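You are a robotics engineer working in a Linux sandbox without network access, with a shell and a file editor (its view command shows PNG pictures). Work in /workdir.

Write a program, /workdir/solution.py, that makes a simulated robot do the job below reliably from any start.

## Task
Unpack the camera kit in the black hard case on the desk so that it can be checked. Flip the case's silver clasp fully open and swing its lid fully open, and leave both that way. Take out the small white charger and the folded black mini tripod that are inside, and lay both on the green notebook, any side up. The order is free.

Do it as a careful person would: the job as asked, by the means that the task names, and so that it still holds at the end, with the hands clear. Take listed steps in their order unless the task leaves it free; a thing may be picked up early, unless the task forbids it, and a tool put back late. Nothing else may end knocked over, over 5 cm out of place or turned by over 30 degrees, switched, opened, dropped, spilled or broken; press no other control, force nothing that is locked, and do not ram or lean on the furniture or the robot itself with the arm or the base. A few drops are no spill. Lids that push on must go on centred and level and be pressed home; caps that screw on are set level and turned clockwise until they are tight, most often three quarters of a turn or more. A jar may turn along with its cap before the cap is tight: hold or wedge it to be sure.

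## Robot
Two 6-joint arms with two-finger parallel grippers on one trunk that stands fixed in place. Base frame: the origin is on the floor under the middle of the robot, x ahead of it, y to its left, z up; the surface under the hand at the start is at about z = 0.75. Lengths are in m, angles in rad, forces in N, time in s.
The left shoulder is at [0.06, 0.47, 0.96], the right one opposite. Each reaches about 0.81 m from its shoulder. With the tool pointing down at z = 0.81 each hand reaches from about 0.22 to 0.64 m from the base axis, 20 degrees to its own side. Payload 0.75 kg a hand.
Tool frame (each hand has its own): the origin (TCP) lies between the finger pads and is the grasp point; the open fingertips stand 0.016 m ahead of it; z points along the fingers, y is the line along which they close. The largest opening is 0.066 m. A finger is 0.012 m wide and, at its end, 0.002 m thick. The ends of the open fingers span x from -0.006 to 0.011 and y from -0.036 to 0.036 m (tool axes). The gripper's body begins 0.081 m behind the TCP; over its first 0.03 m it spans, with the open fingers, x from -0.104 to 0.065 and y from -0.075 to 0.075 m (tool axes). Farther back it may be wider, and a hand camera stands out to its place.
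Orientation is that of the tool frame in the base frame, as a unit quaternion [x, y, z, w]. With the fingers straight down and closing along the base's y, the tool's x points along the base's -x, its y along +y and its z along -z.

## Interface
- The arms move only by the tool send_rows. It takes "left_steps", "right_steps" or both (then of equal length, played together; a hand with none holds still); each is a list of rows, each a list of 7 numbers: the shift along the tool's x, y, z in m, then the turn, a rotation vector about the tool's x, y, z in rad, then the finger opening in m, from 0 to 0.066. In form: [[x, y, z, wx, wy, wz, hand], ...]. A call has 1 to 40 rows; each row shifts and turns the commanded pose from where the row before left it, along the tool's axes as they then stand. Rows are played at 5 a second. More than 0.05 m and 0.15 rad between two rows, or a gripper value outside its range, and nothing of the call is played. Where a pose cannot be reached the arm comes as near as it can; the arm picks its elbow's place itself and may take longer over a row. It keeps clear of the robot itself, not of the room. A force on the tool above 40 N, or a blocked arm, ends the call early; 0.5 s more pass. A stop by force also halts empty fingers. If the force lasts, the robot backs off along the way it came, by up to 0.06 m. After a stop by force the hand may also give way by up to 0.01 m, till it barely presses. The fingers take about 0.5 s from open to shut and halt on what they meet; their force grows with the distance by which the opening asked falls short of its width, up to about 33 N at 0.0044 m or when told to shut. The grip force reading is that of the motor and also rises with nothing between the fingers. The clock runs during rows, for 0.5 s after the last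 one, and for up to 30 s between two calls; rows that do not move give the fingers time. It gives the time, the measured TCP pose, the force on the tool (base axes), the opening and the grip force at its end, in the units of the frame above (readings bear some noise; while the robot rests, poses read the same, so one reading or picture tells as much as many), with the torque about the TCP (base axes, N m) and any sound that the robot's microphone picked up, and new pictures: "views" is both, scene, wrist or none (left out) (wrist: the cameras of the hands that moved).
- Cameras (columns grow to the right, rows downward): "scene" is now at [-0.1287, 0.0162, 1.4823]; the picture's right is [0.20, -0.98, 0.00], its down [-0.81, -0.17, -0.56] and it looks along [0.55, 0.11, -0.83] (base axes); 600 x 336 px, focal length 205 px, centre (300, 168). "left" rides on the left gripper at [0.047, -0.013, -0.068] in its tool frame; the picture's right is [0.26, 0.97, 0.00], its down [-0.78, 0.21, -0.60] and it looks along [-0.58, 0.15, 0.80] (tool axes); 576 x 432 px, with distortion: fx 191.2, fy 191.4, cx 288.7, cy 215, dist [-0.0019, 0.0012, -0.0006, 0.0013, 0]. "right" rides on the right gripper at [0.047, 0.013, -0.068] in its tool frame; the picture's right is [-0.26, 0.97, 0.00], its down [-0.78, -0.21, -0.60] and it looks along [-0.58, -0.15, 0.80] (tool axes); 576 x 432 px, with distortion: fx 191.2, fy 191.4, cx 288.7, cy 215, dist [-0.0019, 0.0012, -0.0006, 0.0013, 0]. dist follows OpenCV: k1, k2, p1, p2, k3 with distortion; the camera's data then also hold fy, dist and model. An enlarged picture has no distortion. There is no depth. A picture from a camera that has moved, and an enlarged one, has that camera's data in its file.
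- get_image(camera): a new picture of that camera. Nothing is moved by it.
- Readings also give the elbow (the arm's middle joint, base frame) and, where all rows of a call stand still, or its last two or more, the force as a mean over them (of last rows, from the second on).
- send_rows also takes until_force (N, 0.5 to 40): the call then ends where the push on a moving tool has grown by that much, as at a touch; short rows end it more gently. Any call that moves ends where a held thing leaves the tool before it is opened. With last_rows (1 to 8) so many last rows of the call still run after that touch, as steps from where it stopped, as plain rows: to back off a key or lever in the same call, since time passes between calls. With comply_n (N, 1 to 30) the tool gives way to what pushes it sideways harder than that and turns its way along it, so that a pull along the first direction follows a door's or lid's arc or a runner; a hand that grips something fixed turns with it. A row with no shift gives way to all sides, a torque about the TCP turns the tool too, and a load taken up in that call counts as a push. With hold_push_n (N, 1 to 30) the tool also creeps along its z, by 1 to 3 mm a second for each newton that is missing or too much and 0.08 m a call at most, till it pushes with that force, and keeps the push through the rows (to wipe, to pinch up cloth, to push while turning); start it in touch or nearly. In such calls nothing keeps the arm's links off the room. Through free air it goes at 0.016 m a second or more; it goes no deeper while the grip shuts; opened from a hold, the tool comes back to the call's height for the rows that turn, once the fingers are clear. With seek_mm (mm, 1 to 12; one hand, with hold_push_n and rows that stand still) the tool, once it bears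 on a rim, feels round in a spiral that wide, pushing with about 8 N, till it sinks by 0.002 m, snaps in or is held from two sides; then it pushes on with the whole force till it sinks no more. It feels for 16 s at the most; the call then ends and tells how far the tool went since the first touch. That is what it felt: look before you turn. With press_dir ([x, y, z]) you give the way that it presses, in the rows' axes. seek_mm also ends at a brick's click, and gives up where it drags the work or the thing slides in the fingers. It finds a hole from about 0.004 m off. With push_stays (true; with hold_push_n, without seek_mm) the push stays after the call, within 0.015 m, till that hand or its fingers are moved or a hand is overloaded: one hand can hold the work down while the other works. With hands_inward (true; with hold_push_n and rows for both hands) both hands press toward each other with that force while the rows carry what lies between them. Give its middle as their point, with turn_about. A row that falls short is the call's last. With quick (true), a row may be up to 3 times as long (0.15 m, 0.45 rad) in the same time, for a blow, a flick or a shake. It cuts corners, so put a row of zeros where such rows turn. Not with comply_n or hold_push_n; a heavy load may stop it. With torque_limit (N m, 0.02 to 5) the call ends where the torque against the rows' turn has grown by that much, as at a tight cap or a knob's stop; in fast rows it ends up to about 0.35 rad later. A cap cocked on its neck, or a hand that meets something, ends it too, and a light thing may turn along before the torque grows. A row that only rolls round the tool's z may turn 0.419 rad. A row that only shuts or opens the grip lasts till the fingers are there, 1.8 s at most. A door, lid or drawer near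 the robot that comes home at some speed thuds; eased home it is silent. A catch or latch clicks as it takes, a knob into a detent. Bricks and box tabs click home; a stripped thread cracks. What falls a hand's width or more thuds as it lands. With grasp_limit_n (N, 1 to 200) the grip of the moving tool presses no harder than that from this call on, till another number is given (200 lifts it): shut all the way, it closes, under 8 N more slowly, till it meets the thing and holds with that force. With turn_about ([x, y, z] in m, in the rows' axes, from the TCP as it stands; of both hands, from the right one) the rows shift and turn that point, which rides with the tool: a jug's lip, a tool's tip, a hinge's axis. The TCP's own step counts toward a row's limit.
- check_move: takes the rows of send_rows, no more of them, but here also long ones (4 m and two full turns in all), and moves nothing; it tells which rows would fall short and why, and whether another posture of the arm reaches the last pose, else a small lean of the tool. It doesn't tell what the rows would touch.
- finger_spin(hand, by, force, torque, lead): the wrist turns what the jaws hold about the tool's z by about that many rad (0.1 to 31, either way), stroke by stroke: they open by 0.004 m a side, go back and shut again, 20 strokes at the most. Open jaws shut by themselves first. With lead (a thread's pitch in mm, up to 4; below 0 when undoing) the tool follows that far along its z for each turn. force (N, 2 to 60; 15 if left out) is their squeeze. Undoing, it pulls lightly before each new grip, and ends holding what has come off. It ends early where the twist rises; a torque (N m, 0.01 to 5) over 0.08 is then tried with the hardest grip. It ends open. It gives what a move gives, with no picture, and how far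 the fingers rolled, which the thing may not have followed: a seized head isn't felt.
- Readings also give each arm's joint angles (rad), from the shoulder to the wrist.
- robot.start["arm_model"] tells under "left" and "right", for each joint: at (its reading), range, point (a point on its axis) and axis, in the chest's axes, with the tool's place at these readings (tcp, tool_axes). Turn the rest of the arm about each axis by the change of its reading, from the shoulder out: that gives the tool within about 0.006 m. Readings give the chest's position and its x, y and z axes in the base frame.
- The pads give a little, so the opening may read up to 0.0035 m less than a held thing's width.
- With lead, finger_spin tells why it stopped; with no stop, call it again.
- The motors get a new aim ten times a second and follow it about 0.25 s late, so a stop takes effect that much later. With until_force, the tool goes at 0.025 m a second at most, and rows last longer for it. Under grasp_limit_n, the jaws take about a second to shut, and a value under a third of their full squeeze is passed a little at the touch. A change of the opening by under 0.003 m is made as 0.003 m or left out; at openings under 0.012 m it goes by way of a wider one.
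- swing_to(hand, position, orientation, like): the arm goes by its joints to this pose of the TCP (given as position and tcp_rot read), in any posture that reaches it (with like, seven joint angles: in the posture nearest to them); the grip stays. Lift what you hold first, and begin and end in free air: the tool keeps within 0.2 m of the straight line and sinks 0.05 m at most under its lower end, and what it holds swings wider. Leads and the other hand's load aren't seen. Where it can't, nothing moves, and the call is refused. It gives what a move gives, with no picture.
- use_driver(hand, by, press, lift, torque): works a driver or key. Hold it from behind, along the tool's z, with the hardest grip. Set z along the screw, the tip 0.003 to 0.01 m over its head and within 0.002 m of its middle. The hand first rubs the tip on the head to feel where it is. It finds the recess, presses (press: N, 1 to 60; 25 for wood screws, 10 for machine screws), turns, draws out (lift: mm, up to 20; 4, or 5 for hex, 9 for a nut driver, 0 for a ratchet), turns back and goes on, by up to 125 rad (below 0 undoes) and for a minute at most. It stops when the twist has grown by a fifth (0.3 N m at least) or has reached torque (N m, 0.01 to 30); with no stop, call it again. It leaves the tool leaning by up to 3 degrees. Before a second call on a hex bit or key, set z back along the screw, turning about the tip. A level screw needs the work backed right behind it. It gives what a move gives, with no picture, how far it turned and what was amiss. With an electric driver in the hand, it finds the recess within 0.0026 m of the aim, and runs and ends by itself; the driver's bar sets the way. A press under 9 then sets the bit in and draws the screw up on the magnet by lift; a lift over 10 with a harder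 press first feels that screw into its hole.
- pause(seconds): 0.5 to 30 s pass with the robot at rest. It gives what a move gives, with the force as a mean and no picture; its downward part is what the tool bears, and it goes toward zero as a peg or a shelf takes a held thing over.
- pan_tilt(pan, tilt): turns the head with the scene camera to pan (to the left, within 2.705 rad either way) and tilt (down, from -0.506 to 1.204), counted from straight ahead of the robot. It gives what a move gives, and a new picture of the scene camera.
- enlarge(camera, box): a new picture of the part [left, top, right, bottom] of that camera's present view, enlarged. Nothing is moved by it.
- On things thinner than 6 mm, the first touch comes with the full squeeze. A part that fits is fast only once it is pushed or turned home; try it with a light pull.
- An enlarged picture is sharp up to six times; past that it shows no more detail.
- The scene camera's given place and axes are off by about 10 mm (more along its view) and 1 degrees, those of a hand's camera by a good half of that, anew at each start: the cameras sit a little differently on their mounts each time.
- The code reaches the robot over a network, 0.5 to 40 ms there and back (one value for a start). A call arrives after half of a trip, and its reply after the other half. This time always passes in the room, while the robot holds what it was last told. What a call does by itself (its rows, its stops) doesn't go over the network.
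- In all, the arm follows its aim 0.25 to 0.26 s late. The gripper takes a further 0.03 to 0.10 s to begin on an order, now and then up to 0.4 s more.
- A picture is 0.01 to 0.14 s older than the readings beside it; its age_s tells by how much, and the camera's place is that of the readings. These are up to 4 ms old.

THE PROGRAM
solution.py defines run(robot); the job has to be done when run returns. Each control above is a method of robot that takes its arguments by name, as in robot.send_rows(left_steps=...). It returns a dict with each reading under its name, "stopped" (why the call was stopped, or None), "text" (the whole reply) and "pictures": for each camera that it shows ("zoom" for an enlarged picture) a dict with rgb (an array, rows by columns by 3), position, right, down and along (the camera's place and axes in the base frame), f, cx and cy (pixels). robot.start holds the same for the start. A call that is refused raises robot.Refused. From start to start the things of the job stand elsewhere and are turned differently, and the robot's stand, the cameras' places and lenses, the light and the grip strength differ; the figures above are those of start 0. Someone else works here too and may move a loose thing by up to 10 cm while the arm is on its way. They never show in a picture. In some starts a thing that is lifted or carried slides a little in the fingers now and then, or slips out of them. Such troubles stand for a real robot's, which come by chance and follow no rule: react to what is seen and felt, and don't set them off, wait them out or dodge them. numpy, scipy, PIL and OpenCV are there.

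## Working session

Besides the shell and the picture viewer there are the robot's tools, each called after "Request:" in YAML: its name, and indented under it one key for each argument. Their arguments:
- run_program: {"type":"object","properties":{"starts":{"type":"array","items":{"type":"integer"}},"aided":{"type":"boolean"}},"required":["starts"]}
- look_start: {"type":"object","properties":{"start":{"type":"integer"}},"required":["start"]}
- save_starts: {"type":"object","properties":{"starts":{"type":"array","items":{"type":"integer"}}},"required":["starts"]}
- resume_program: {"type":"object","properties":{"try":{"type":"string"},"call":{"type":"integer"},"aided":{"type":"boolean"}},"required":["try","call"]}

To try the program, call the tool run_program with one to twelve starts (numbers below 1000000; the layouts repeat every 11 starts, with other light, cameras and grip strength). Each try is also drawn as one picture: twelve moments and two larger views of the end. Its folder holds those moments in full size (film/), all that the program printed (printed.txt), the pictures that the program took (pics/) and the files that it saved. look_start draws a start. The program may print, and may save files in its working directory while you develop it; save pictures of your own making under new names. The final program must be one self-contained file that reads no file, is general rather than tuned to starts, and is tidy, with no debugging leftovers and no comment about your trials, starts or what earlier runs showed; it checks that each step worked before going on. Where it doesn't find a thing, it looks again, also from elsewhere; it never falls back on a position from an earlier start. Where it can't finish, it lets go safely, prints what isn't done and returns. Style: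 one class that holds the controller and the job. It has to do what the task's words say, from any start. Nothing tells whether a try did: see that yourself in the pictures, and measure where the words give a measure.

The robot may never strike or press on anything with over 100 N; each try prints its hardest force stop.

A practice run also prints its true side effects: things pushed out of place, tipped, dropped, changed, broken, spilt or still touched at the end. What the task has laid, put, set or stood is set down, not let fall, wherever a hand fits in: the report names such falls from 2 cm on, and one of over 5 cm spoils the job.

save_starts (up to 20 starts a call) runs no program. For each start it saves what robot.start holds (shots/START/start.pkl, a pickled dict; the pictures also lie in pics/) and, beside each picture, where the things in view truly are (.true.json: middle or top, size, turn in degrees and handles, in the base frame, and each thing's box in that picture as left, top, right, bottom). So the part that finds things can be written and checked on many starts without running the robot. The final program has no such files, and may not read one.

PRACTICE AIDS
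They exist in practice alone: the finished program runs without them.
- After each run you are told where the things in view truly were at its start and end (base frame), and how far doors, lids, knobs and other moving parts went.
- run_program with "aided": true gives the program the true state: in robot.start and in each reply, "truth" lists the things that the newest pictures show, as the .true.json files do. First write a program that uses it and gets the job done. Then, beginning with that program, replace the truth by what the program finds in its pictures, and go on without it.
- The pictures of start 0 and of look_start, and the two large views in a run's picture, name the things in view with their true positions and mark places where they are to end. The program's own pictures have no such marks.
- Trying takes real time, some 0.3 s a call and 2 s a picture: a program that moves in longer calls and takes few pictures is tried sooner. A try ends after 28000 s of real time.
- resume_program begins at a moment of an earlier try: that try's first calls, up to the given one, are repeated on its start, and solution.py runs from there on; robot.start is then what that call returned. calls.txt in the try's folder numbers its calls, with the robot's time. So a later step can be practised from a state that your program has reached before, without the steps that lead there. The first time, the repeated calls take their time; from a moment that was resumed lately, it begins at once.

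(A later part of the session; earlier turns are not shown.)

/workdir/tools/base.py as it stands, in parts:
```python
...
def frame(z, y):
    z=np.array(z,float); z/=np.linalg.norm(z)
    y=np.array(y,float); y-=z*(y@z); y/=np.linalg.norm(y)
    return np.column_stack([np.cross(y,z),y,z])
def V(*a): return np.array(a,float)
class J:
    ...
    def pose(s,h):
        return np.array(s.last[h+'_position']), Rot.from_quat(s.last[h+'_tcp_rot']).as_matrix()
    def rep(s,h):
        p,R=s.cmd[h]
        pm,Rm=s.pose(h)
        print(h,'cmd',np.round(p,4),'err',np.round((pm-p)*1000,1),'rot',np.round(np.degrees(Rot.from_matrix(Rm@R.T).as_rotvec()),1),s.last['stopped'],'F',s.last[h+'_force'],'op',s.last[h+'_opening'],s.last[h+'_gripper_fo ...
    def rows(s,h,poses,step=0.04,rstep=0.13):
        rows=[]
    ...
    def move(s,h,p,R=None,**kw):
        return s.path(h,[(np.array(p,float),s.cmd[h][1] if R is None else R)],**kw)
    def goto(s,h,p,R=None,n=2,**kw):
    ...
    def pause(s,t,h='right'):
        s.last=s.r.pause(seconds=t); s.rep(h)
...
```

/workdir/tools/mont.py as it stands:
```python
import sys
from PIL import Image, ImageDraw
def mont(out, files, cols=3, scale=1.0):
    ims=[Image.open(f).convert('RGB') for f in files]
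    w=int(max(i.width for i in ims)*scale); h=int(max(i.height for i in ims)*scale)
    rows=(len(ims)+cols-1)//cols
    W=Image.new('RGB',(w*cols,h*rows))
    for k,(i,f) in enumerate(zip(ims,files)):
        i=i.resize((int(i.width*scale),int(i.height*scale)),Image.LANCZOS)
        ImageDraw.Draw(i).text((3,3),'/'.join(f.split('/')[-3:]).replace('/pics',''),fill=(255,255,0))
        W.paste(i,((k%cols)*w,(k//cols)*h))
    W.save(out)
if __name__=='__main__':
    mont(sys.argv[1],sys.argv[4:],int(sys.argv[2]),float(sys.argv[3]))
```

View /workdir/viz/m.png

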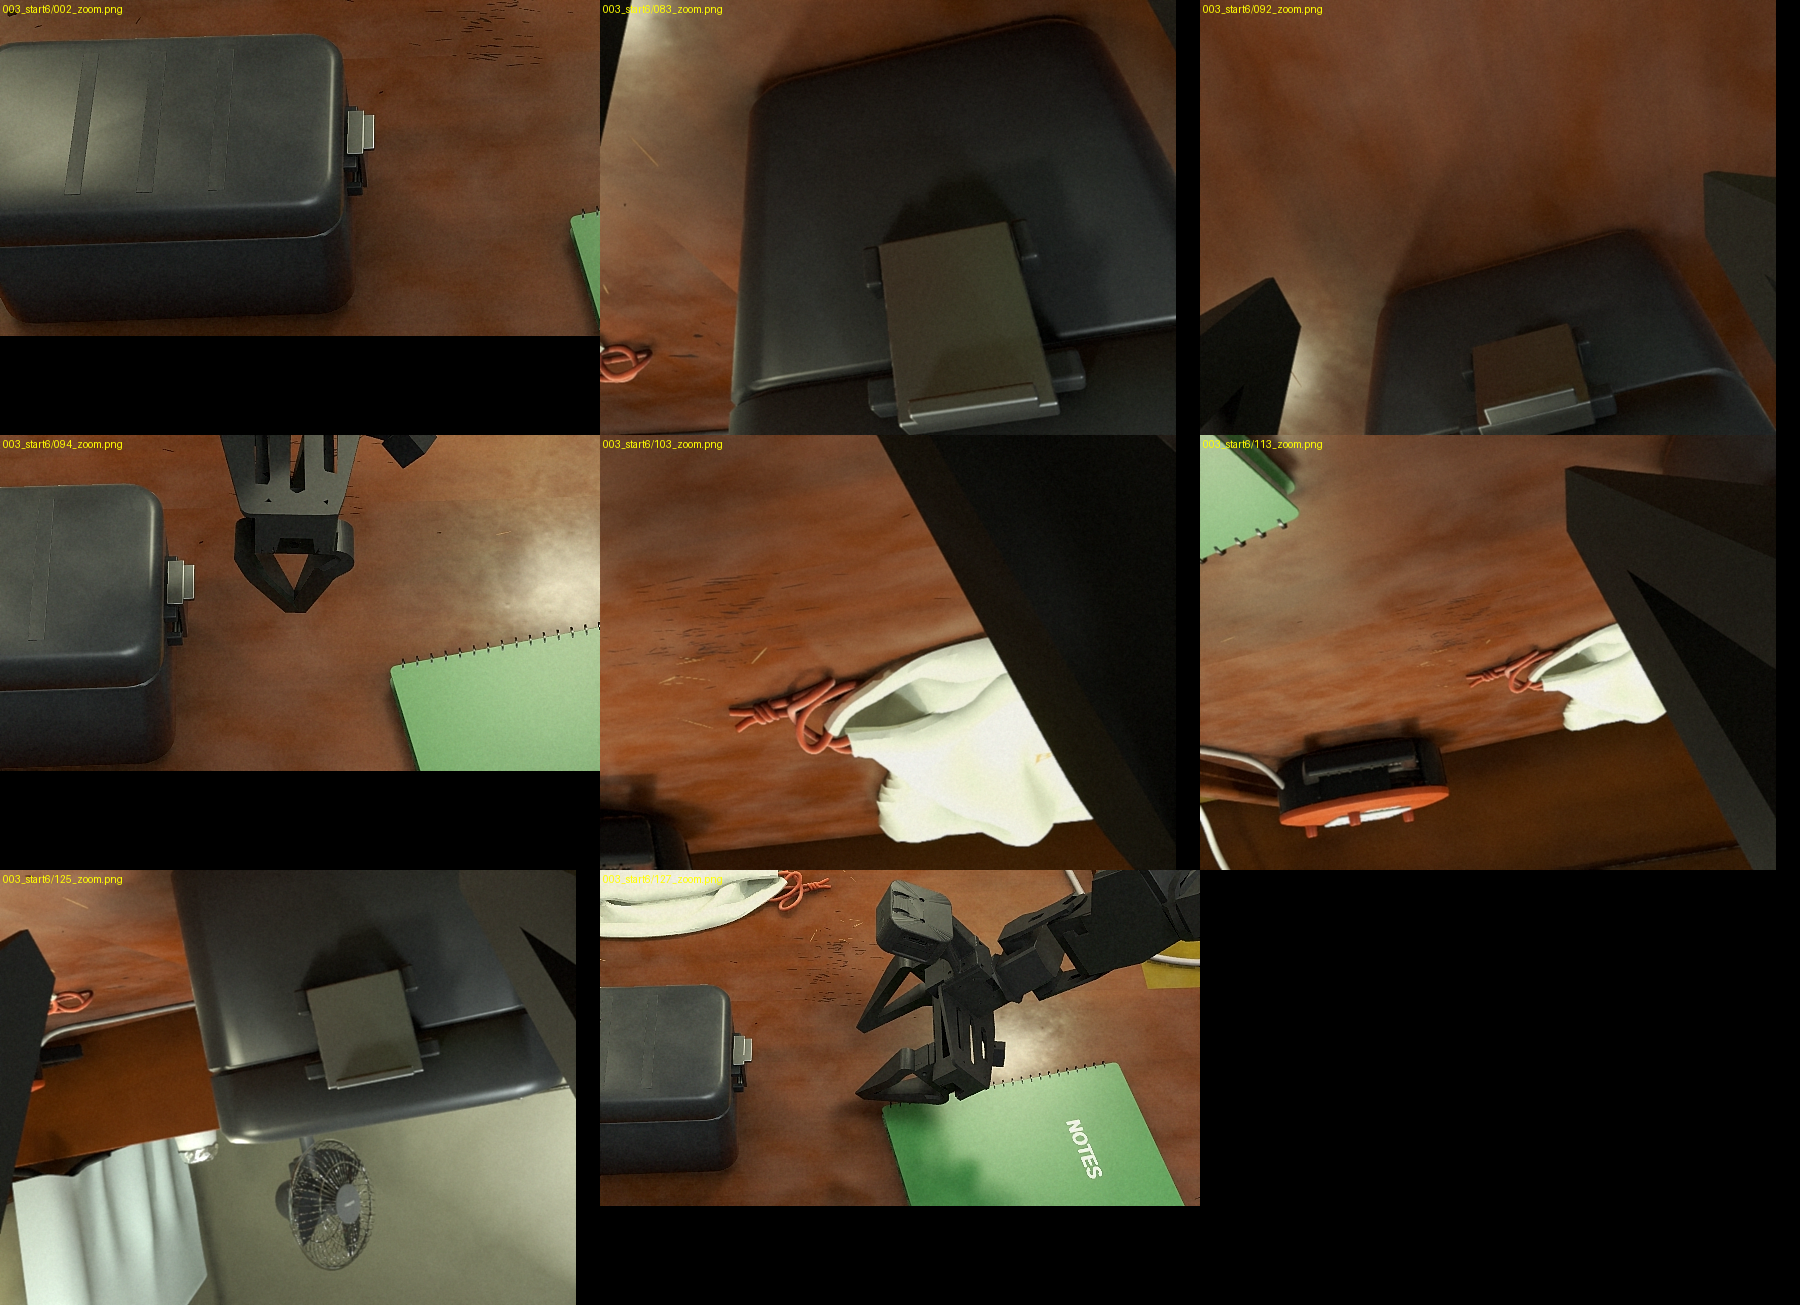

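```bash
cd /workdir; python3 - <<'E'
s=open('tools/base.py').read()
s=s.replace("        s.n=0\n","        s.n=0; s.log=[]\n")
s=s.replace("        pm,Rm=s.pose(h)\n        print(h,","        pm,Rm=s.pose(h)\n        s.log.append((h,p.copy(),R.copy(),{k:v for k,v in s.last.items() if k not in('pictures',)})); pickle.dump(s.log,open('log.pkl','wb'))\n        print(h,")
s+='''
    def truth(s,name,rep=None):
        rep=rep or s.last
        for t in rep.get('truth',[]):
            if t['name']==name: return t
    def zs(s,P,k=6,name=None):
        c=s.r.start['pictures']['scene']
        d=np.array(P)-c['position']
        u=c['cx']+c['f']*(d@c['right'])/(d@c['along']); v=c['cy']+c['f']*(d@c['down'])/(d@c['along'])
        H,W=c['rgb'].shape[:2]
        w,h=W/k,H/k
        u=np.clip(u,w/2,W-w/2); v=np.clip(v,h/2,H-h/2)
        r=s.r.enlarge(camera='scene',box=[float(u-w/2),float(v-h/2),float(u+w/2),float(v+h/2)])
        print('   truth',[(t['name'],t.get('now'),t['centre']) for t in r.get('truth',[]) if 'case' in t['name'] or 'char' in t['name'] or 'trip' in t['name']])
        return r
def tilt(a):
    a=np.radians(a)
    return frame([0,np.sin(a),-np.cos(a)],[0,np.cos(a),np.sin(a)])
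'''
open('tools/base.py','w').write(s)
E
cat tools/base.py > solution.py; cat >> solution.py <<'E'
def run(robot):
    j=J(robot)
    P=np.array(j.truth('hard case clasp')['pivot'])
    down=frame([0,0,-1],[0,1,0])
    j.move('left',V(0.28,0.33,1.1),down)
    R=tilt(30)
    tip=lambda d,R=R: P+np.array(d)-0.016*R[:,2]
    j.goto('right',tip([0,-0.02,0.10]),R,views='wrist')
    j.move('right',tip([0,-0.02,0.10]),R,grip=0,hold=3)
    j.goto('right',tip([0,-0.008,0.045]),R,views='wrist')
    j.zs(P)
    for dz in range(5):
        j.move('right',j.cmd['right'][0]+V(0,0,-0.005),hold=1,views='wrist')
        j.zs(P)
    for dz in range(4):
        j.move('right',j.cmd['right'][0]+V(0,-0.004,-0.003),hold=1,views='wrist')
        j.zs(P)
E
```

```text
(no output)
```

Request:
run_program:
  starts: [0]
  aided: true

```text
start 0: the program ran to its end; ended at 21 s after 29 calls; force stops 0; side effects: none; picture: runs/004_start0/film.png
truly, at the start (base frame, m): hard case clasp middle [0.36, -0.003, 0.826], turned to 0.0 degrees (shut 0.0, open 100.0); hard case lid middle [0.36, 0.099, 0.849], turned to -0.0 degrees (shut 0.0, open 115.0); notebook middle [0.327, -0.307, 0.756], turned -88.0 degrees; hard case middle [0.36, 0.096, 0.789], turned 0.0 degrees
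truly, at the end (base frame, m): hard case clasp middle [0.359, -0.004, 0.816], turned to 61.7 degrees (shut 0.0, open 100.0); hard case lid middle [0.36, 0.108, 0.849], turned to -0.0 degrees (shut 0.0, open 115.0); notebook middle [0.327, -0.307, 0.756], turned -88.0 degrees; hard case middle [0.36, 0.105, 0.789], turned -1.0 degrees; cable drawer middle [0.412, -0.137, 0.644], slid to 0.0 (shut 0.0, open 0.312); left drawstring middle [0.6, 0.125, 0.757]; pencil drawer middle [0.412, 0.315, 0.644], slid to 0.0 (shut 0.0, open 0.312); drawstring bag middle [0.727, 0.109, 0.757]
truly, parts that move: hard case clasp turns from 0 (shut) to 100 (open) degrees: 0 at the start, 0 to 61.7 on the way, 61.7 at the end; hard case lid turns from 0 (shut) to 115 (open) degrees: -0 at the start, -0 to -0 on the way, -0 at the end; cable drawer slides from 0 (shut) to 312 (open) mm: 0 at the start, 0 to 0 on the way, 0 at the end; pencil drawer slides from 0 (shut) to 312 (open) mm: 0 at the start, 0 to 0 on the way, 0 at the end
99, 0.849]), ('hard case', None, [0.36, 0.096, 0.789])]
right cmd [ 0.3572 -0.0164  0.8593] err [2.1 0.7 8.6] rot [ 0.6 -0.3 -0.1] None F [2.2, 1.6, 5.6] op 0.0 23.7 t 13.3 []
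   truth [('hard case clasp', 0.0, [0.36, -0.003, 0.826]), ('hard case lid', -0.0, [0.36, 0.099, 0.849]), ('hard case', None, [0.36, 0.096, 0.789])]
right cmd [ 0.3572 -0.0164  0.8543] err [2.2 1.1 7.7] rot [ 0.5 -0.3 -0.1] None F [1.1, 1.5, 6.1] op 0.0 24.4 t 14.2 []
   truth [('hard case clasp', 0.0, [0.36, -0.003, 0.826]), ('hard case lid', -0.0, [0.36, 0.099, 0.849]), ('hard case', None, [0.36, 0.096, 0.789])]
right cmd [ 0.3572 -0.0164  0.8493] err [2.4 1.6 8.1] rot [ 0.6 -0.3 -0.2] None F [2.3, 1.7, 6.2] op 0.0 24.4 t 15.1 []
   truth [('hard case clasp', 0.0, [0.36, -0.003, 0.826]), ('hard case lid', -0.0, [0.36, 0.099, 0.849]), ('hard case', None, [0.36, 0.096, 0.789])]
right cmd [ 0.3572 -0.0164  0.8443] err [ 2.8  2.6 11.5] rot [ 0.9 -0.5 -0.3] None F [1.5, 0.5, 7.5] op 0.0 24.2 t 16.1 []
   truth [('hard case clasp', -0.0, [0.36, -0.003, 0.826]), ('hard case lid', -0.0, [0.36, 0.099, 0.849]), ('hard case', None, [0.36, 0.096, 0.789])]
right cmd [ 0.3572 -0.0164  0.8393] err [ 3.2  3.4 16.4] rot [ 1.3 -0.7 -0.3] None F [2.0, -0.2, 12.4] op 0.0 23.7 t 17.0 []
   truth [('hard case clasp', -0.0, [0.36, -0.003, 0.826]), ('hard case lid', -0.0, [0.36, 0.099, 0.849]), ('hard case', None, [0.36, 0.096, 0.789])]
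right cmd [ 0.3572 -0.0204  0.8363] err [ 3.4  7.6 19.2] rot [ 1.9 -0.9 -0.3] None F [5.8, 6.0, 14.7] op 0.0 24.1 t 18.0 []
   truth [('hard case clasp', -0.0, [0.36, -0.003, 0.826]), ('hard case lid', -0.0, [0.36, 0.099, 0.849]), ('hard case', None, [0.36, 0.096, 0.789])]
right cmd [ 0.3572 -0.0244  0.8333] err [ 3.4  8.3 21.2] rot [ 2.2 -1.  -0.4] None F [5.5, 5.6, 16.3] op 0.0 23.7 t 18.9 []
   truth [('hard case clasp', 6.9, [0.36, -0.004, 0.825]), ('hard case lid', -0.0, [0.36, 0.099, 0.849]), ('hard case', None, [0.36, 0.096, 0.789])]
right cmd [ 0.3572 -0.0284  0.8303] err [1.3 2.6 8.2] rot [ 0.7 -0.4  0.1] None F [2.0, 1.5, 6.5] op 0.0 24.0 t 19.8 []
   truth [('hard case clasp', 60.1, [0.359, -0.004, 0.817]), ('hard case lid', -0.0, [0.36, 0.108, 0.849]), ('hard case', None, [0.36, 0.105, 0.789])]
right cmd [ 0.3572 -0.0324  0.8273] err [0.5 3.8 7.1] rot [ 0.6 -0.2  0.2] None F [2.3, 2.5, 5.7] op 0.0 24.1 t 20.8 []
   truth [('hard case clasp', 61.7, [0.359, -0.004, 0.816]), ('hard case lid', -0.0, [0.36, 0.108, 0.849]), ('hard case', None, [0.36, 0.105, 0.789])]
```

```bash
cd /workdir; P=runs/004_start0/pics; ls $P | grep png | tr '\n' ' '; python3 tools/mont.py viz/m.png 3 1 $P/010_right.png $P/017_right.png $P/018_zoom.png $P/024_right.png $P/025_zoom.png $P/026_right.png $P/027_zoom.png $P/028_right.png  $P/029_zoom.png; cat runs/004_start0/calls.txt | tr '\n' ';'
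```

```text
000_left.png 000_right.png 000_scene.png 006_right.png 012_right.png 013_zoom.png 014_right.png 015_zoom.png 016_right.png 017_zoom.png 018_right.png 019_zoom.png 020_right.png 021_zoom.png 022_right.png 024_zoom.png 025_right.png 026_zoom.png 027_right.png 028_zoom.png 029_right.png 030_zoom.png 031_right.png 032_zoom.png 1 1.8 s send_rows;2 3.9 s send_rows;3 5.0 s send_rows;4 6.1 s send_rows;5 6.8 s send_rows;6 8.1 s send_rows;7 9.4 s send_rows;8 10.5 s send_rows;9 11.6 s send_rows;10 12.3 s send_rows;11 12.3 s enlarge;12 13.3 s send_rows;13 13.3 s enlarge;14 14.2 s send_rows;15 14.2 s enlarge;16 15.1 s send_rows;17 15.2 s enlarge;18 16.1 s send_rows;19 16.1 s enlarge;20 17.0 s send_rows;21 17.1 s enlarge;22 18.0 s send_rows;23 18.0 s enlarge;24 18.9 s send_rows;25 18.9 s enlarge;26 19.8 s send_rows;27 19.9 s enlarge;28 20.8 s send_rows;29 20.8 s enlarge;Traceback (most recent call last):
  File "/workdir/tools/mont.py", line 14, in <module>
    mont(sys.argv[1],sys.argv[4:],int(sys.argv[2]),float(sys.argv[3]))
    ~~~~^^^^^^^^^^^^^^^^^^^^^^^^^^^^^^^^^^^^^^^^^^^^^^^^^^^^^^^^^^^^^^
  File "/workdir/tools/mont.py", line 4, in mont
    ims=[Image.open(f).convert('RGB') for f in files]
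         ~~~~~~~~~~^^^
    fp = builtins.open(filename, "rb")
FileNotFoundError: [Errno 2] No such file or directory: 'runs/004_start0/pics/010_right.png'
```

```bash
cd /workdir; P=runs/004_start0/pics; python3 tools/mont.py viz/m.png 3 1 $P/006_right.png $P/012_right.png $P/013_zoom.png $P/020_right.png $P/021_zoom.png $P/027_right.png $P/028_zoom.png $P/031_right.png  $P/032_zoom.png
```

```text
(no output)
```

View /workdir/viz/m.png

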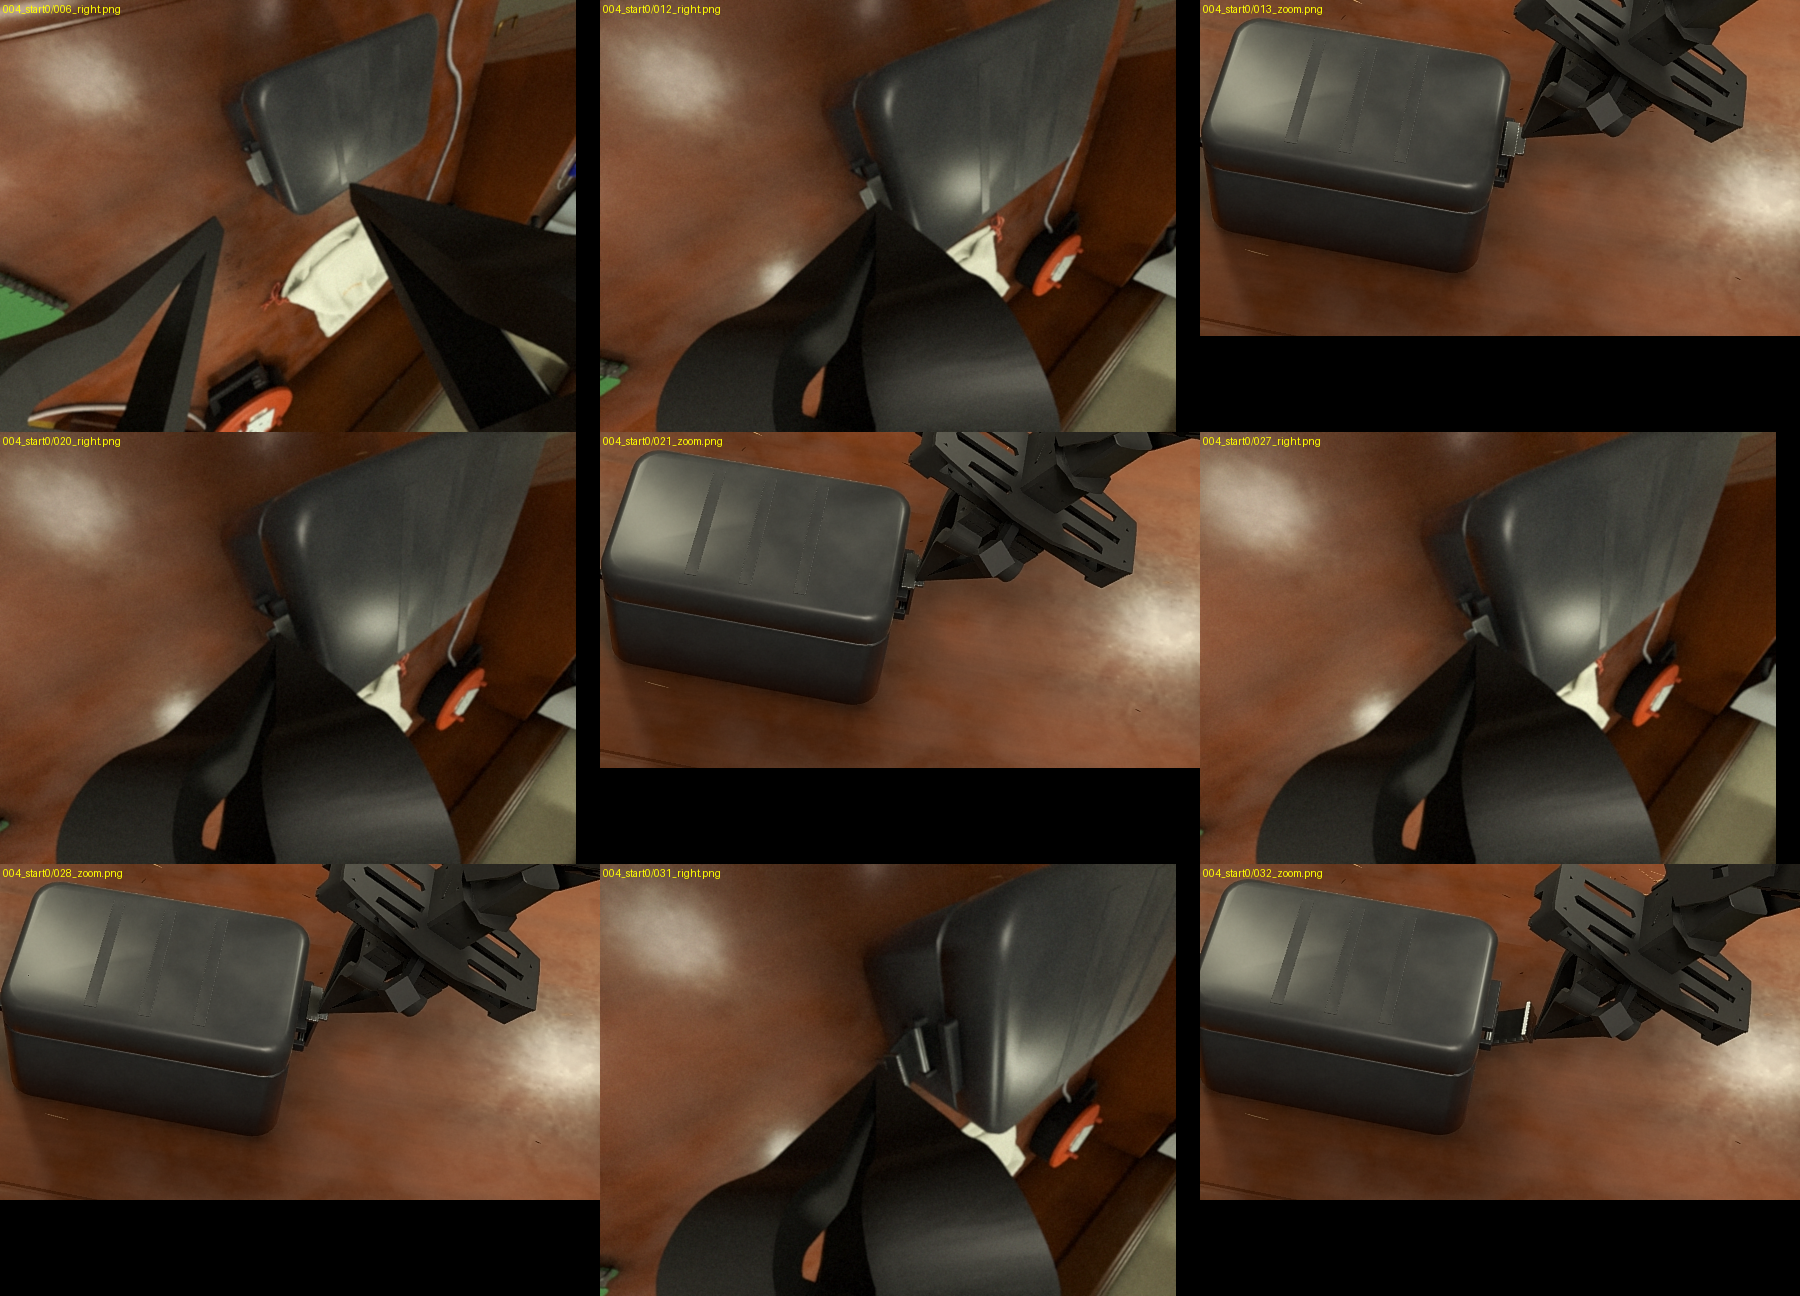

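```bash
cd /workdir; cat tools/base.py > solution.py; cat >> solution.py <<'E'
def run(robot):
    j=J(robot)
    j.last=robot.get_image(camera='scene')
    robot.start['pictures']['scene']=j.last['pictures']['scene']
    P=np.array(j.truth('hard case clasp')['pivot'])+V(0.009,0,0)
    j.last=robot.pause(seconds=0.5)
    j.cmd['right']=(V(0.3572,-0.0324,0.8273),tilt(30))
    j.grip['right']=0
    R=tilt(30)
    tip=lambda d,R=R: P+np.array(d)-0.016*R[:,2]
    j.goto('right',tip([0,-0.035,0.045]),R,n=0)
    j.goto('right',tip([0,-0.018,0.04]),R,views='wrist')
    j.zs(P)
    for dz in range(5):
        j.move('right',j.cmd['right'][0]+V(0,0,-0.011),hold=1,views='wrist')
        j.zs(P)
    j.goto('right',tip([0,-0.04,0.05]),R,n=0)
    R=tilt(60)
    tip=lambda d,R=R: P+np.array(d)-0.016*R[:,2]
    j.goto('right',tip([0,-0.04,0.04]),R,n=0)
    j.goto('right',tip([0,-0.015,0.008]),R,views='wrist')
    j.zs(P)
    j.goto('right',tip([0,0.004,0.008]),R,views='wrist',n=1)
    j.zs(P)
    for dz in range(5):
        j.move('right',j.cmd['right'][0]+V(0,0.002,0.01),hold=1,views='wrist')
        j.zs(P)
E
```

```text
(no output)
```

Request:
resume_program:
  try: "004_start0"
  call: 28
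  aided: true

```text
start 0: the program ran to its end; ended at 46 s after 38 calls; force stops 0; side effects: hard case lid is still touched; picture: runs/005_start0/film.png
truly, at the start (base frame, m): hard case clasp middle [0.36, -0.003, 0.826], turned to 0.0 degrees (shut 0.0, open 100.0); hard case lid middle [0.36, 0.099, 0.849], turned to -0.0 degrees (shut 0.0, open 115.0); notebook middle [0.327, -0.307, 0.756], turned -88.0 degrees; hard case middle [0.36, 0.096, 0.789], turned 0.0 degrees
truly, at the end (base frame, m): hard case clasp middle [0.358, 0.002, 0.808], turned to 97.8 degrees (shut 0.0, open 100.0); hard case lid middle [0.361, 0.116, 0.86], turned to 7.0 degrees (shut 0.0, open 115.0); plug charger middle [0.336, 0.115, 0.766], turned -91.0 degrees; notebook middle [0.327, -0.307, 0.756], turned -88.0 degrees; folded mini tripod middle [0.393, 0.059, 0.766], turned -92.0 degrees; hard case middle [0.361, 0.11, 0.789], turned -1.0 degrees; front tripod leg middle [0.385, 0.116, 0.774], turned to -0.0 degrees (shut 0.0, open 55.0); rear tripod leg middle [0.398, 0.116, 0.769], turned to -0.0 degrees (shut 0.0, open 55.0); lower tripod leg middle [0.388, 0.116, 0.76], turned to -0.0 degrees (shut 0.0, open 55.0); cable drawer middle [0.412, -0.137, 0.644], slid to 0.0 (shut 0.0, open 0.312); left drawstring middle [0.6, 0.125, 0.757]; pencil drawer middle [0.412, 0.315, 0.644], slid to 0.0 (shut 0.0, open 0.312); drawstring bag middle [0.727, 0.109, 0.757]
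truly, parts that move: hard case clasp turns from 0 (shut) to 100 (open) degrees: 0 at the start, 0 to 100 on the way, 97.8 at the end; hard case lid turns from 0 (shut) to 115 (open) degrees: -0 at the start, -0 to 7 on the way, 7 at the end; cable drawer slides from 0 (shut) to 312 (open) mm: 0 at the start, 0 to 0 on the way, 0 at the end; pencil drawer slides from 0 (shut) to 312 (open) mm: 0 at the start, 0 to 0 on the way, 0 at the end; front tripod leg turns from 0 (shut) to 55 (open) degrees: -0 at the start, -0 to -0 on the way, -0 at the end; lower tripod leg turns from 0 (shut) to 55 (open) degrees: -0 at the start, -0 to -0 on the way, -0 at the end; rear tripod leg turns from 0 (shut) to 55 (open) degrees: -0 at the start, -0 to -0 on the way, -0 at the end
0.007, 0.808]), ('hard case lid', -0.0, [0.36, 0.104, 0.849]), ('hard case', None, [0.36, 0.101, 0.789])]
right cmd [ 0.368  -0.0009  0.829 ] err [ 0.6 -1.2  3.7] rot [ 0.3 -0.1 -0.1] None F [-9.8, -11.6, 6.0] op 0.0 23.8 t 39.3 []
right cmd [0.3674 0.0004 0.8253] err [ 1.3 -1.9  3.5] rot [ 0.2 -0.1 -0.1] None F [-6.4, -9.5, 5.7] op 0.0 24.0 t 40.4 []
right cmd [0.3674 0.0004 0.8253] err [ 1.3 -1.8  3.5] rot [ 0.2 -0.1 -0.1] None F [-6.7, -9.1, 5.4] op 0.0 23.9 t 41.1 []
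   truth [('hard case clasp', 97.7, [0.358, -0.005, 0.808]), ('hard case lid', -0.0, [0.36, 0.107, 0.849]), ('hard case', None, [0.36, 0.104, 0.789])]
right cmd [0.3674 0.0024 0.8353] err [-0.9 -3.6 -8. ] rot [-0.5  0.7 -0.1] None F [-4.2, -6.6, -2.8] op 0.0 23.7 t 42.0 []
   truth [('hard case clasp', 97.7, [0.358, -0.005, 0.808]), ('hard case lid', -0.0, [0.36, 0.107, 0.849]), ('hard case', None, [0.36, 0.104, 0.789])]
right cmd [0.3674 0.0044 0.8453] err [ -1.8  -4.7 -17.7] rot [-1.3  1.5 -0.1] None F [-1.0, -2.3, -8.0] op 0.0 23.7 t 43.0 []
   truth [('hard case clasp', 97.7, [0.358, -0.004, 0.808]), ('hard case lid', -0.0, [0.36, 0.108, 0.849]), ('hard case', None, [0.36, 0.105, 0.789])]
right cmd [0.3674 0.0064 0.8553] err [ -2.8  -4.6 -18.5] rot [-1.4  1.5 -0.1] None F [0.2, -3.0, -10.1] op 0.0 23.1 t 43.9 []
   truth [('hard case clasp', 97.7, [0.358, -0.002, 0.808]), ('hard case lid', 1.4, [0.36, 0.11, 0.851]), ('plug charger', None, [0.335, 0.112, 0.766]), ('hard case', None, [0.36, 0.107, 0.789])]
right cmd [0.3674 0.0084 0.8653] err [ -2.6  -4.8 -18.7] rot [-1.4  1.5 -0.1] None F [0.1, -2.1, -9.3] op 0.0 23.7 t 44.8 []
   truth [('hard case clasp', 97.8, [0.358, 0.0, 0.808]), ('hard case lid', 4.2, [0.361, 0.113, 0.856]), ('plug charger', None, [0.335, 0.114, 0.766]), ('folded mini tripod', None, [0.393, 0.058, 0.766]), ('hard case', None, [0.36, 0.108, 0.789]), ('front tripod leg', -0.0, [0.385, 0.115, 0.774]), ('lower tripod leg', -0.0, [0.387, 0.115, 0.76])]
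right cmd [0.3674 0.0104 0.8753] err [ -2.3  -4.4 -18.7] rot [-1.4  1.5  0.1] None F [-1.0, -2.9, -8.6] op 0.0 24.2 t 45.8 []
   truth [('hard case clasp', 97.8, [0.358, 0.002, 0.808]), ('hard case lid', 7.0, [0.361, 0.116, 0.86]), ('plug charger', None, [0.336, 0.115, 0.766]), ('folded mini tripod', None, [0.393, 0.059, 0.766]), ('hard case', None, [0.361, 0.11, 0.789]), ('front tripod leg', -0.0, [0.385, 0.116, 0.774]), ('rear tripod leg', -0.0, [0.398, 0.116, 0.769]), ('lower tripod leg', -0.0, [0.388, 0.116, 0.76])]
```

```bash
cd /workdir; cat runs/005_start0/printed.txt | cut -c1-170; P=runs/005_start0/pics; ls $P | grep png | tr '\n' ' '; python3 tools/mont.py viz/m.png 4 0.8 $(ls $P/*zoom.png | tail -13 | sed -n '1p;3p;5p;6p;7p;8p;10p;13p') $(ls $P/*right.png | tail -13 | sed -n '1p;3p;5p;6p;7p;8p;10p;13p');  tail -40 runs/005_start0/calls.txt | tr '\n' ';'
```

```text
right cmd [ 0.368  -0.034   0.8719] err [ -3.4  -3.  -16.3] rot [-1.2  1.3 -0. ] None F [-0.2, 1.4, -9.6] op 0.0 24.1 t 23.1 []
right cmd [ 0.368  -0.017   0.8669] err [-0.2 -1.3  4. ] rot [ 0.4 -0.2 -0.2] None F [-9.8, -11.8, 0.9] op 0.0 23.5 t 24.2 []
right cmd [ 0.3682 -0.0157  0.8628] err [-1.  -2.   3.4] rot [ 0.1  0.1 -0.1] None F [-8.7, -11.9, 3.1] op 0.0 23.8 t 25.3 []
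right cmd [ 0.369  -0.015   0.8635] err [-1.1 -1.9  3.4] rot [ 0.3  0.  -0.1] None F [-9.7, -12.1, 1.6] op 0.0 23.9 t 26.4 []
right cmd [ 0.369  -0.015   0.8635] err [-1.  -1.7  3.5] rot [ 0.3  0.  -0.1] None F [-8.9, -11.5, 2.2] op 0.0 24.1 t 27.1 []
   truth [('hard case clasp', 61.7, [0.359, -0.004, 0.816]), ('hard case lid', -0.0, [0.36, 0.108, 0.849]), ('hard case', None, [0.36, 0.105, 0.789])]
right cmd [ 0.369  -0.015   0.8525] err [ 0.2 -0.2  5.1] rot [ 0.3 -0.1 -0. ] None F [-2.2, -4.1, 4.9] op 0.0 23.8 t 28.1 []
   truth [('hard case clasp', 61.7, [0.359, -0.004, 0.816]), ('hard case lid', -0.0, [0.36, 0.108, 0.849]), ('hard case', None, [0.36, 0.105, 0.789])]
right cmd [ 0.369  -0.015   0.8415] err [1.1 1.2 7.6] rot [ 0.6 -0.4  0. ] None F [2.4, 2.7, 5.6] op 0.0 24.1 t 29.0 []
   truth [('hard case clasp', 61.7, [0.359, -0.004, 0.816]), ('hard case lid', -0.0, [0.36, 0.108, 0.849]), ('hard case', None, [0.36, 0.105, 0.789])]
right cmd [ 0.369  -0.015   0.8305] err [0.9 1.1 6.6] rot [ 0.6 -0.4  0. ] None F [2.6, 1.9, 5.9] op 0.0 23.8 t 29.9 []
   truth [('hard case clasp', 63.3, [0.359, -0.004, 0.816]), ('hard case lid', -0.0, [0.36, 0.108, 0.849]), ('hard case', None, [0.36, 0.105, 0.789])]
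right cmd [ 0.369  -0.015   0.8195] err [1.5 1.8 7.2] rot [ 0.6 -0.4  0. ] None F [2.3, 3.1, 5.7] op 0.0 24.0 t 30.9 []
   truth [('hard case clasp', 84.8, [0.359, -0.004, 0.811]), ('hard case lid', -0.0, [0.36, 0.108, 0.849]), ('hard case', None, [0.36, 0.105, 0.789])]
right cmd [ 0.369  -0.015   0.8085] err [ 2.3  3.3 13.9] rot [ 1.2 -0.6 -0. ] None F [2.2, 2.1, 11.3] op 0.0 24.4 t 31.8 []
   truth [('hard case clasp', 100.0, [0.36, -0.002, 0.808]), ('hard case lid', -0.0, [0.361, 0.109, 0.849]), ('hard case', None, [0.361, 0.106, 0.789])]
right cmd [ 0.368  -0.039   0.8769] err [ -1.3  -1.3 -12. ] rot [-0.6  0.8 -0. ] None F [10.3, 12.6, -5.4] op 0.0 24.2 t 33.1 []
right cmd [ 0.368  -0.0449  0.861 ] err [0.4 3.  7.3] rot [ 0.5 -0.7  0. ] None F [1.4, 2.3, 5.4] op 0.0 24.4 t 35.0 []
right cmd [ 0.368  -0.0199  0.829 ] err [-0.7 -1.1  3.8] rot [0.3 0.  0. ] None F [-7.9, -9.6, 7.0] op 0.0 23.3 t 36.3 []
right cmd [ 0.3687 -0.0187  0.8252] err [-0.5 -1.   4.3] rot [ 0.2 -0.1 -0.1] None F [-6.9, -9.0, 5.4] op 0.0 23.8 t 37.5 []
right cmd [ 0.3687 -0.0187  0.8252] err [-0.4 -0.9  4.4] rot [ 0.2 -0.1 -0.1] None F [-7.2, -9.0, 6.4] op 0.0 23.5 t 38.1 []
   truth [('hard case clasp', 97.7, [0.357, -0.007, 0.808]), ('hard case lid', -0.0, [0.36, 0.104, 0.849]), ('hard case', None, [0.36, 0.101, 0.789])]
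right cmd [ 0.368  -0.0009  0.829 ] err [ 0.6 -1.2  3.7] rot [ 0.3 -0.1 -0.1] None F [-9.8, -11.6, 6.0] op 0.0 23.8 t 39.3 []
right cmd [0.3674 0.0004 0.8253] err [ 1.3 -1.9  3.5] rot [ 0.2 -0.1 -0.1] None F [-6.4, -9.5, 5.7] op 0.0 24.0 t 40.4 []
right cmd [0.3674 0.0004 0.8253] err [ 1.3 -1.8  3.5] rot [ 0.2 -0.1 -0.1] None F [-6.7, -9.1, 5.4] op 0.0 23.9 t 41.1 []
   truth [('hard case clasp', 97.7, [0.358, -0.005, 0.808]), ('hard case lid', -0.0, [0.36, 0.107, 0.849]), ('hard case', None, [0.36, 0.104, 0.789])]
right cmd [0.3674 0.0024 0.8353] err [-0.9 -3.6 -8. ] rot [-0.5  0.7 -0.1] None F [-4.2, -6.6, -2.8] op 0.0 23.7 t 42.0 []
   truth [('hard case clasp', 97.7, [0.358, -0.005, 0.808]), ('hard case lid', -0.0, [0.36, 0.107, 0.849]), ('hard case', None, [0.36, 0.104, 0.789])]
right cmd [0.3674 0.0044 0.8453] err [ -1.8  -4.7 -17.7] rot [-1.3  1.5 -0.1] None F [-1.0, -2.3, -8.0] op 0.0 23.7 t 43.0 []
   truth [('hard case clasp', 97.7, [0.358, -0.004, 0.808]), ('hard case lid', -0.0, [0.36, 0.108, 0.849]), ('hard case', None, [0.36, 0.105, 0.789])]
right cmd [0.3674 0.0064 0.8553] err [ -2.8  -4.6 -18.5] rot [-1.4  1.5 -0.1] None F [0.2, -3.0, -10.1] op 0.0 23.1 t 43.9 []
   truth [('hard case clasp', 97.7, [0.358, -0.002, 0.808]), ('hard case lid', 1.4, [0.36, 0.11, 0.851]), ('plug charger', None, [0.335, 0.112, 0.766]), ('hard case', Non
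right cmd [0.3674 0.0084 0.8653] err [ -2.6  -4.8 -18.7] rot [-1.4  1.5 -0.1] None F [0.1, -2.1, -9.3] op 0.0 23.7 t 44.8 []
   truth [('hard case clasp', 97.8, [0.358, 0.0, 0.808]), ('hard case lid', 4.2, [0.361, 0.113, 0.856]), ('plug charger', None, [0.335, 0.114, 0.766]), ('folded mini trip
right cmd [0.3674 0.0104 0.8753] err [ -2.3  -4.4 -18.7] rot [-1.4  1.5  0.1] None F [-1.0, -2.9, -8.6] op 0.0 24.2 t 45.8 []
   truth [('hard case clasp', 97.8, [0.358, 0.002, 0.808]), ('hard case lid', 7.0, [0.361, 0.116, 0.86]), ('plug charger', None, [0.336, 0.115, 0.766]), ('folded mini tri
032_right.png 033_scene.png 040_right.png 041_zoom.png 042_right.png 043_zoom.png 044_right.png 045_zoom.png 046_right.png 047_zoom.png 048_right.png 049_zoom.png 050_right.png 052_zoom.png 058_right.png 059_zoom.png 062_right.png 063_zoom.png 064_right.png 065_zoom.png 066_right.png 068_zoom.png 069_right.png 070_zoom.png 071_right.png 072_zoom.png 073_right.png 074_zoom.png 27 19.9 s enlarge;28 20.8 s send_rows;29 20.8 s get_image;30 21.8 s pause;31 23.1 s send_rows;32 24.2 s send_rows;33 25.3 s send_rows;34 26.4 s send_rows;35 27.1 s send_rows;36 27.1 s enlarge;37 28.1 s send_rows;38 28.1 s enlarge;39 29.0 s send_rows;40 29.0 s enlarge;41 29.9 s send_rows;42 29.9 s enlarge;43 30.9 s send_rows;44 30.9 s enlarge;45 31.8 s send_rows;46 31.8 s enlarge;47 33.1 s send_rows;48 35.0 s send_rows;49 36.3 s send_rows;50 37.5 s send_rows;51 38.1 s send_rows;52 38.2 s enlarge;53 39.3 s send_rows;54 40.4 s send_rows;55 41.1 s send_rows;56 41.1 s enlarge;57 42.0 s send_rows;58 42.0 s enlarge;59 43.0 s send_rows;60 43.0 s enlarge;61 43.9 s send_rows;62 43.9 s enlarge;63 44.8 s send_rows;64 44.9 s enlarge;65 45.8 s send_rows;66 45.8 s enlarge;
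```

View /workdir/viz/m.png

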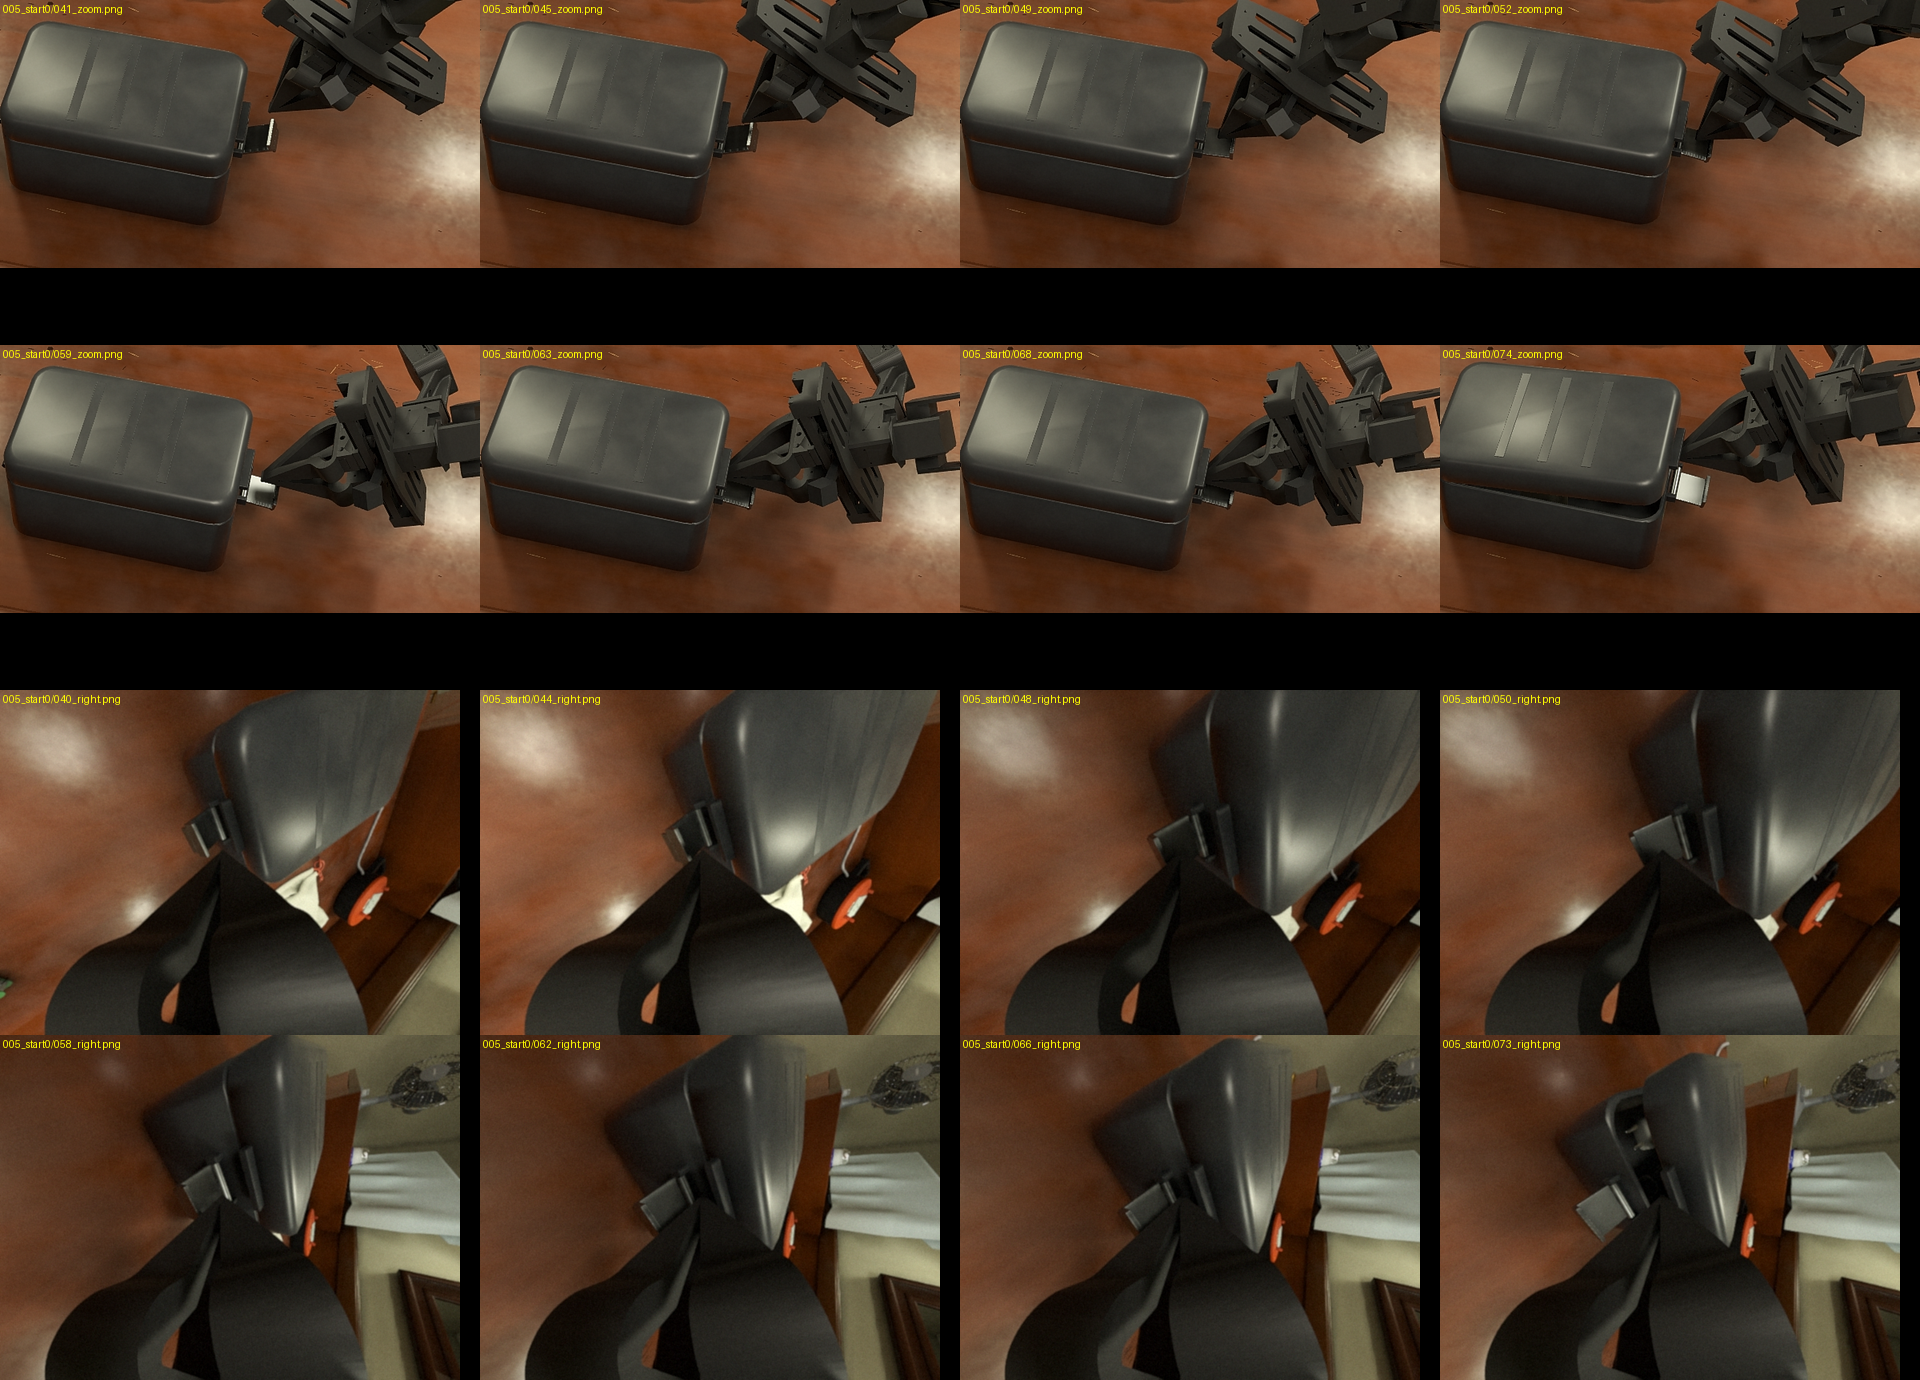

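```bash
cd /workdir; cat tools/base.py > solution.py; cat >> solution.py <<'E'
def run(robot):
    j=J(robot)
    j.last=robot.get_image(camera='scene')
    robot.start['pictures']['scene']=j.last['pictures']['scene']
    H=np.array(j.truth('hard case lid')['pivot'])+V(0.007,0,0)
    j.last=robot.pause(seconds=0.5)
    j.cmd['right']=(V(0.3674,0.0104,0.8753),tilt(60))
    j.grip['right']=0
    def arc(a,r,t):
        R=tilt(t); a=np.radians(a)
        return H+V(0,-r*np.cos(a),r*np.sin(a)+0.017)-0.016*R[:,2],R
    for a,r,t in [(10,0.191,62),(15,0.191,66),(25,0.191,75),(40,0.191,85)]:
        j.move('right',*arc(a,r,t),step=0.01,views='wrist')
        j.zs(H+V(0,-0.08,0.05),3.5)
    j.move('right',j.cmd['right'][0]+V(0,-0.03,-0.03),step=0.01,views='wrist')
    j.zs(H+V(0,-0.08,0.05),3.5)
E
```

```text
(no output)
```

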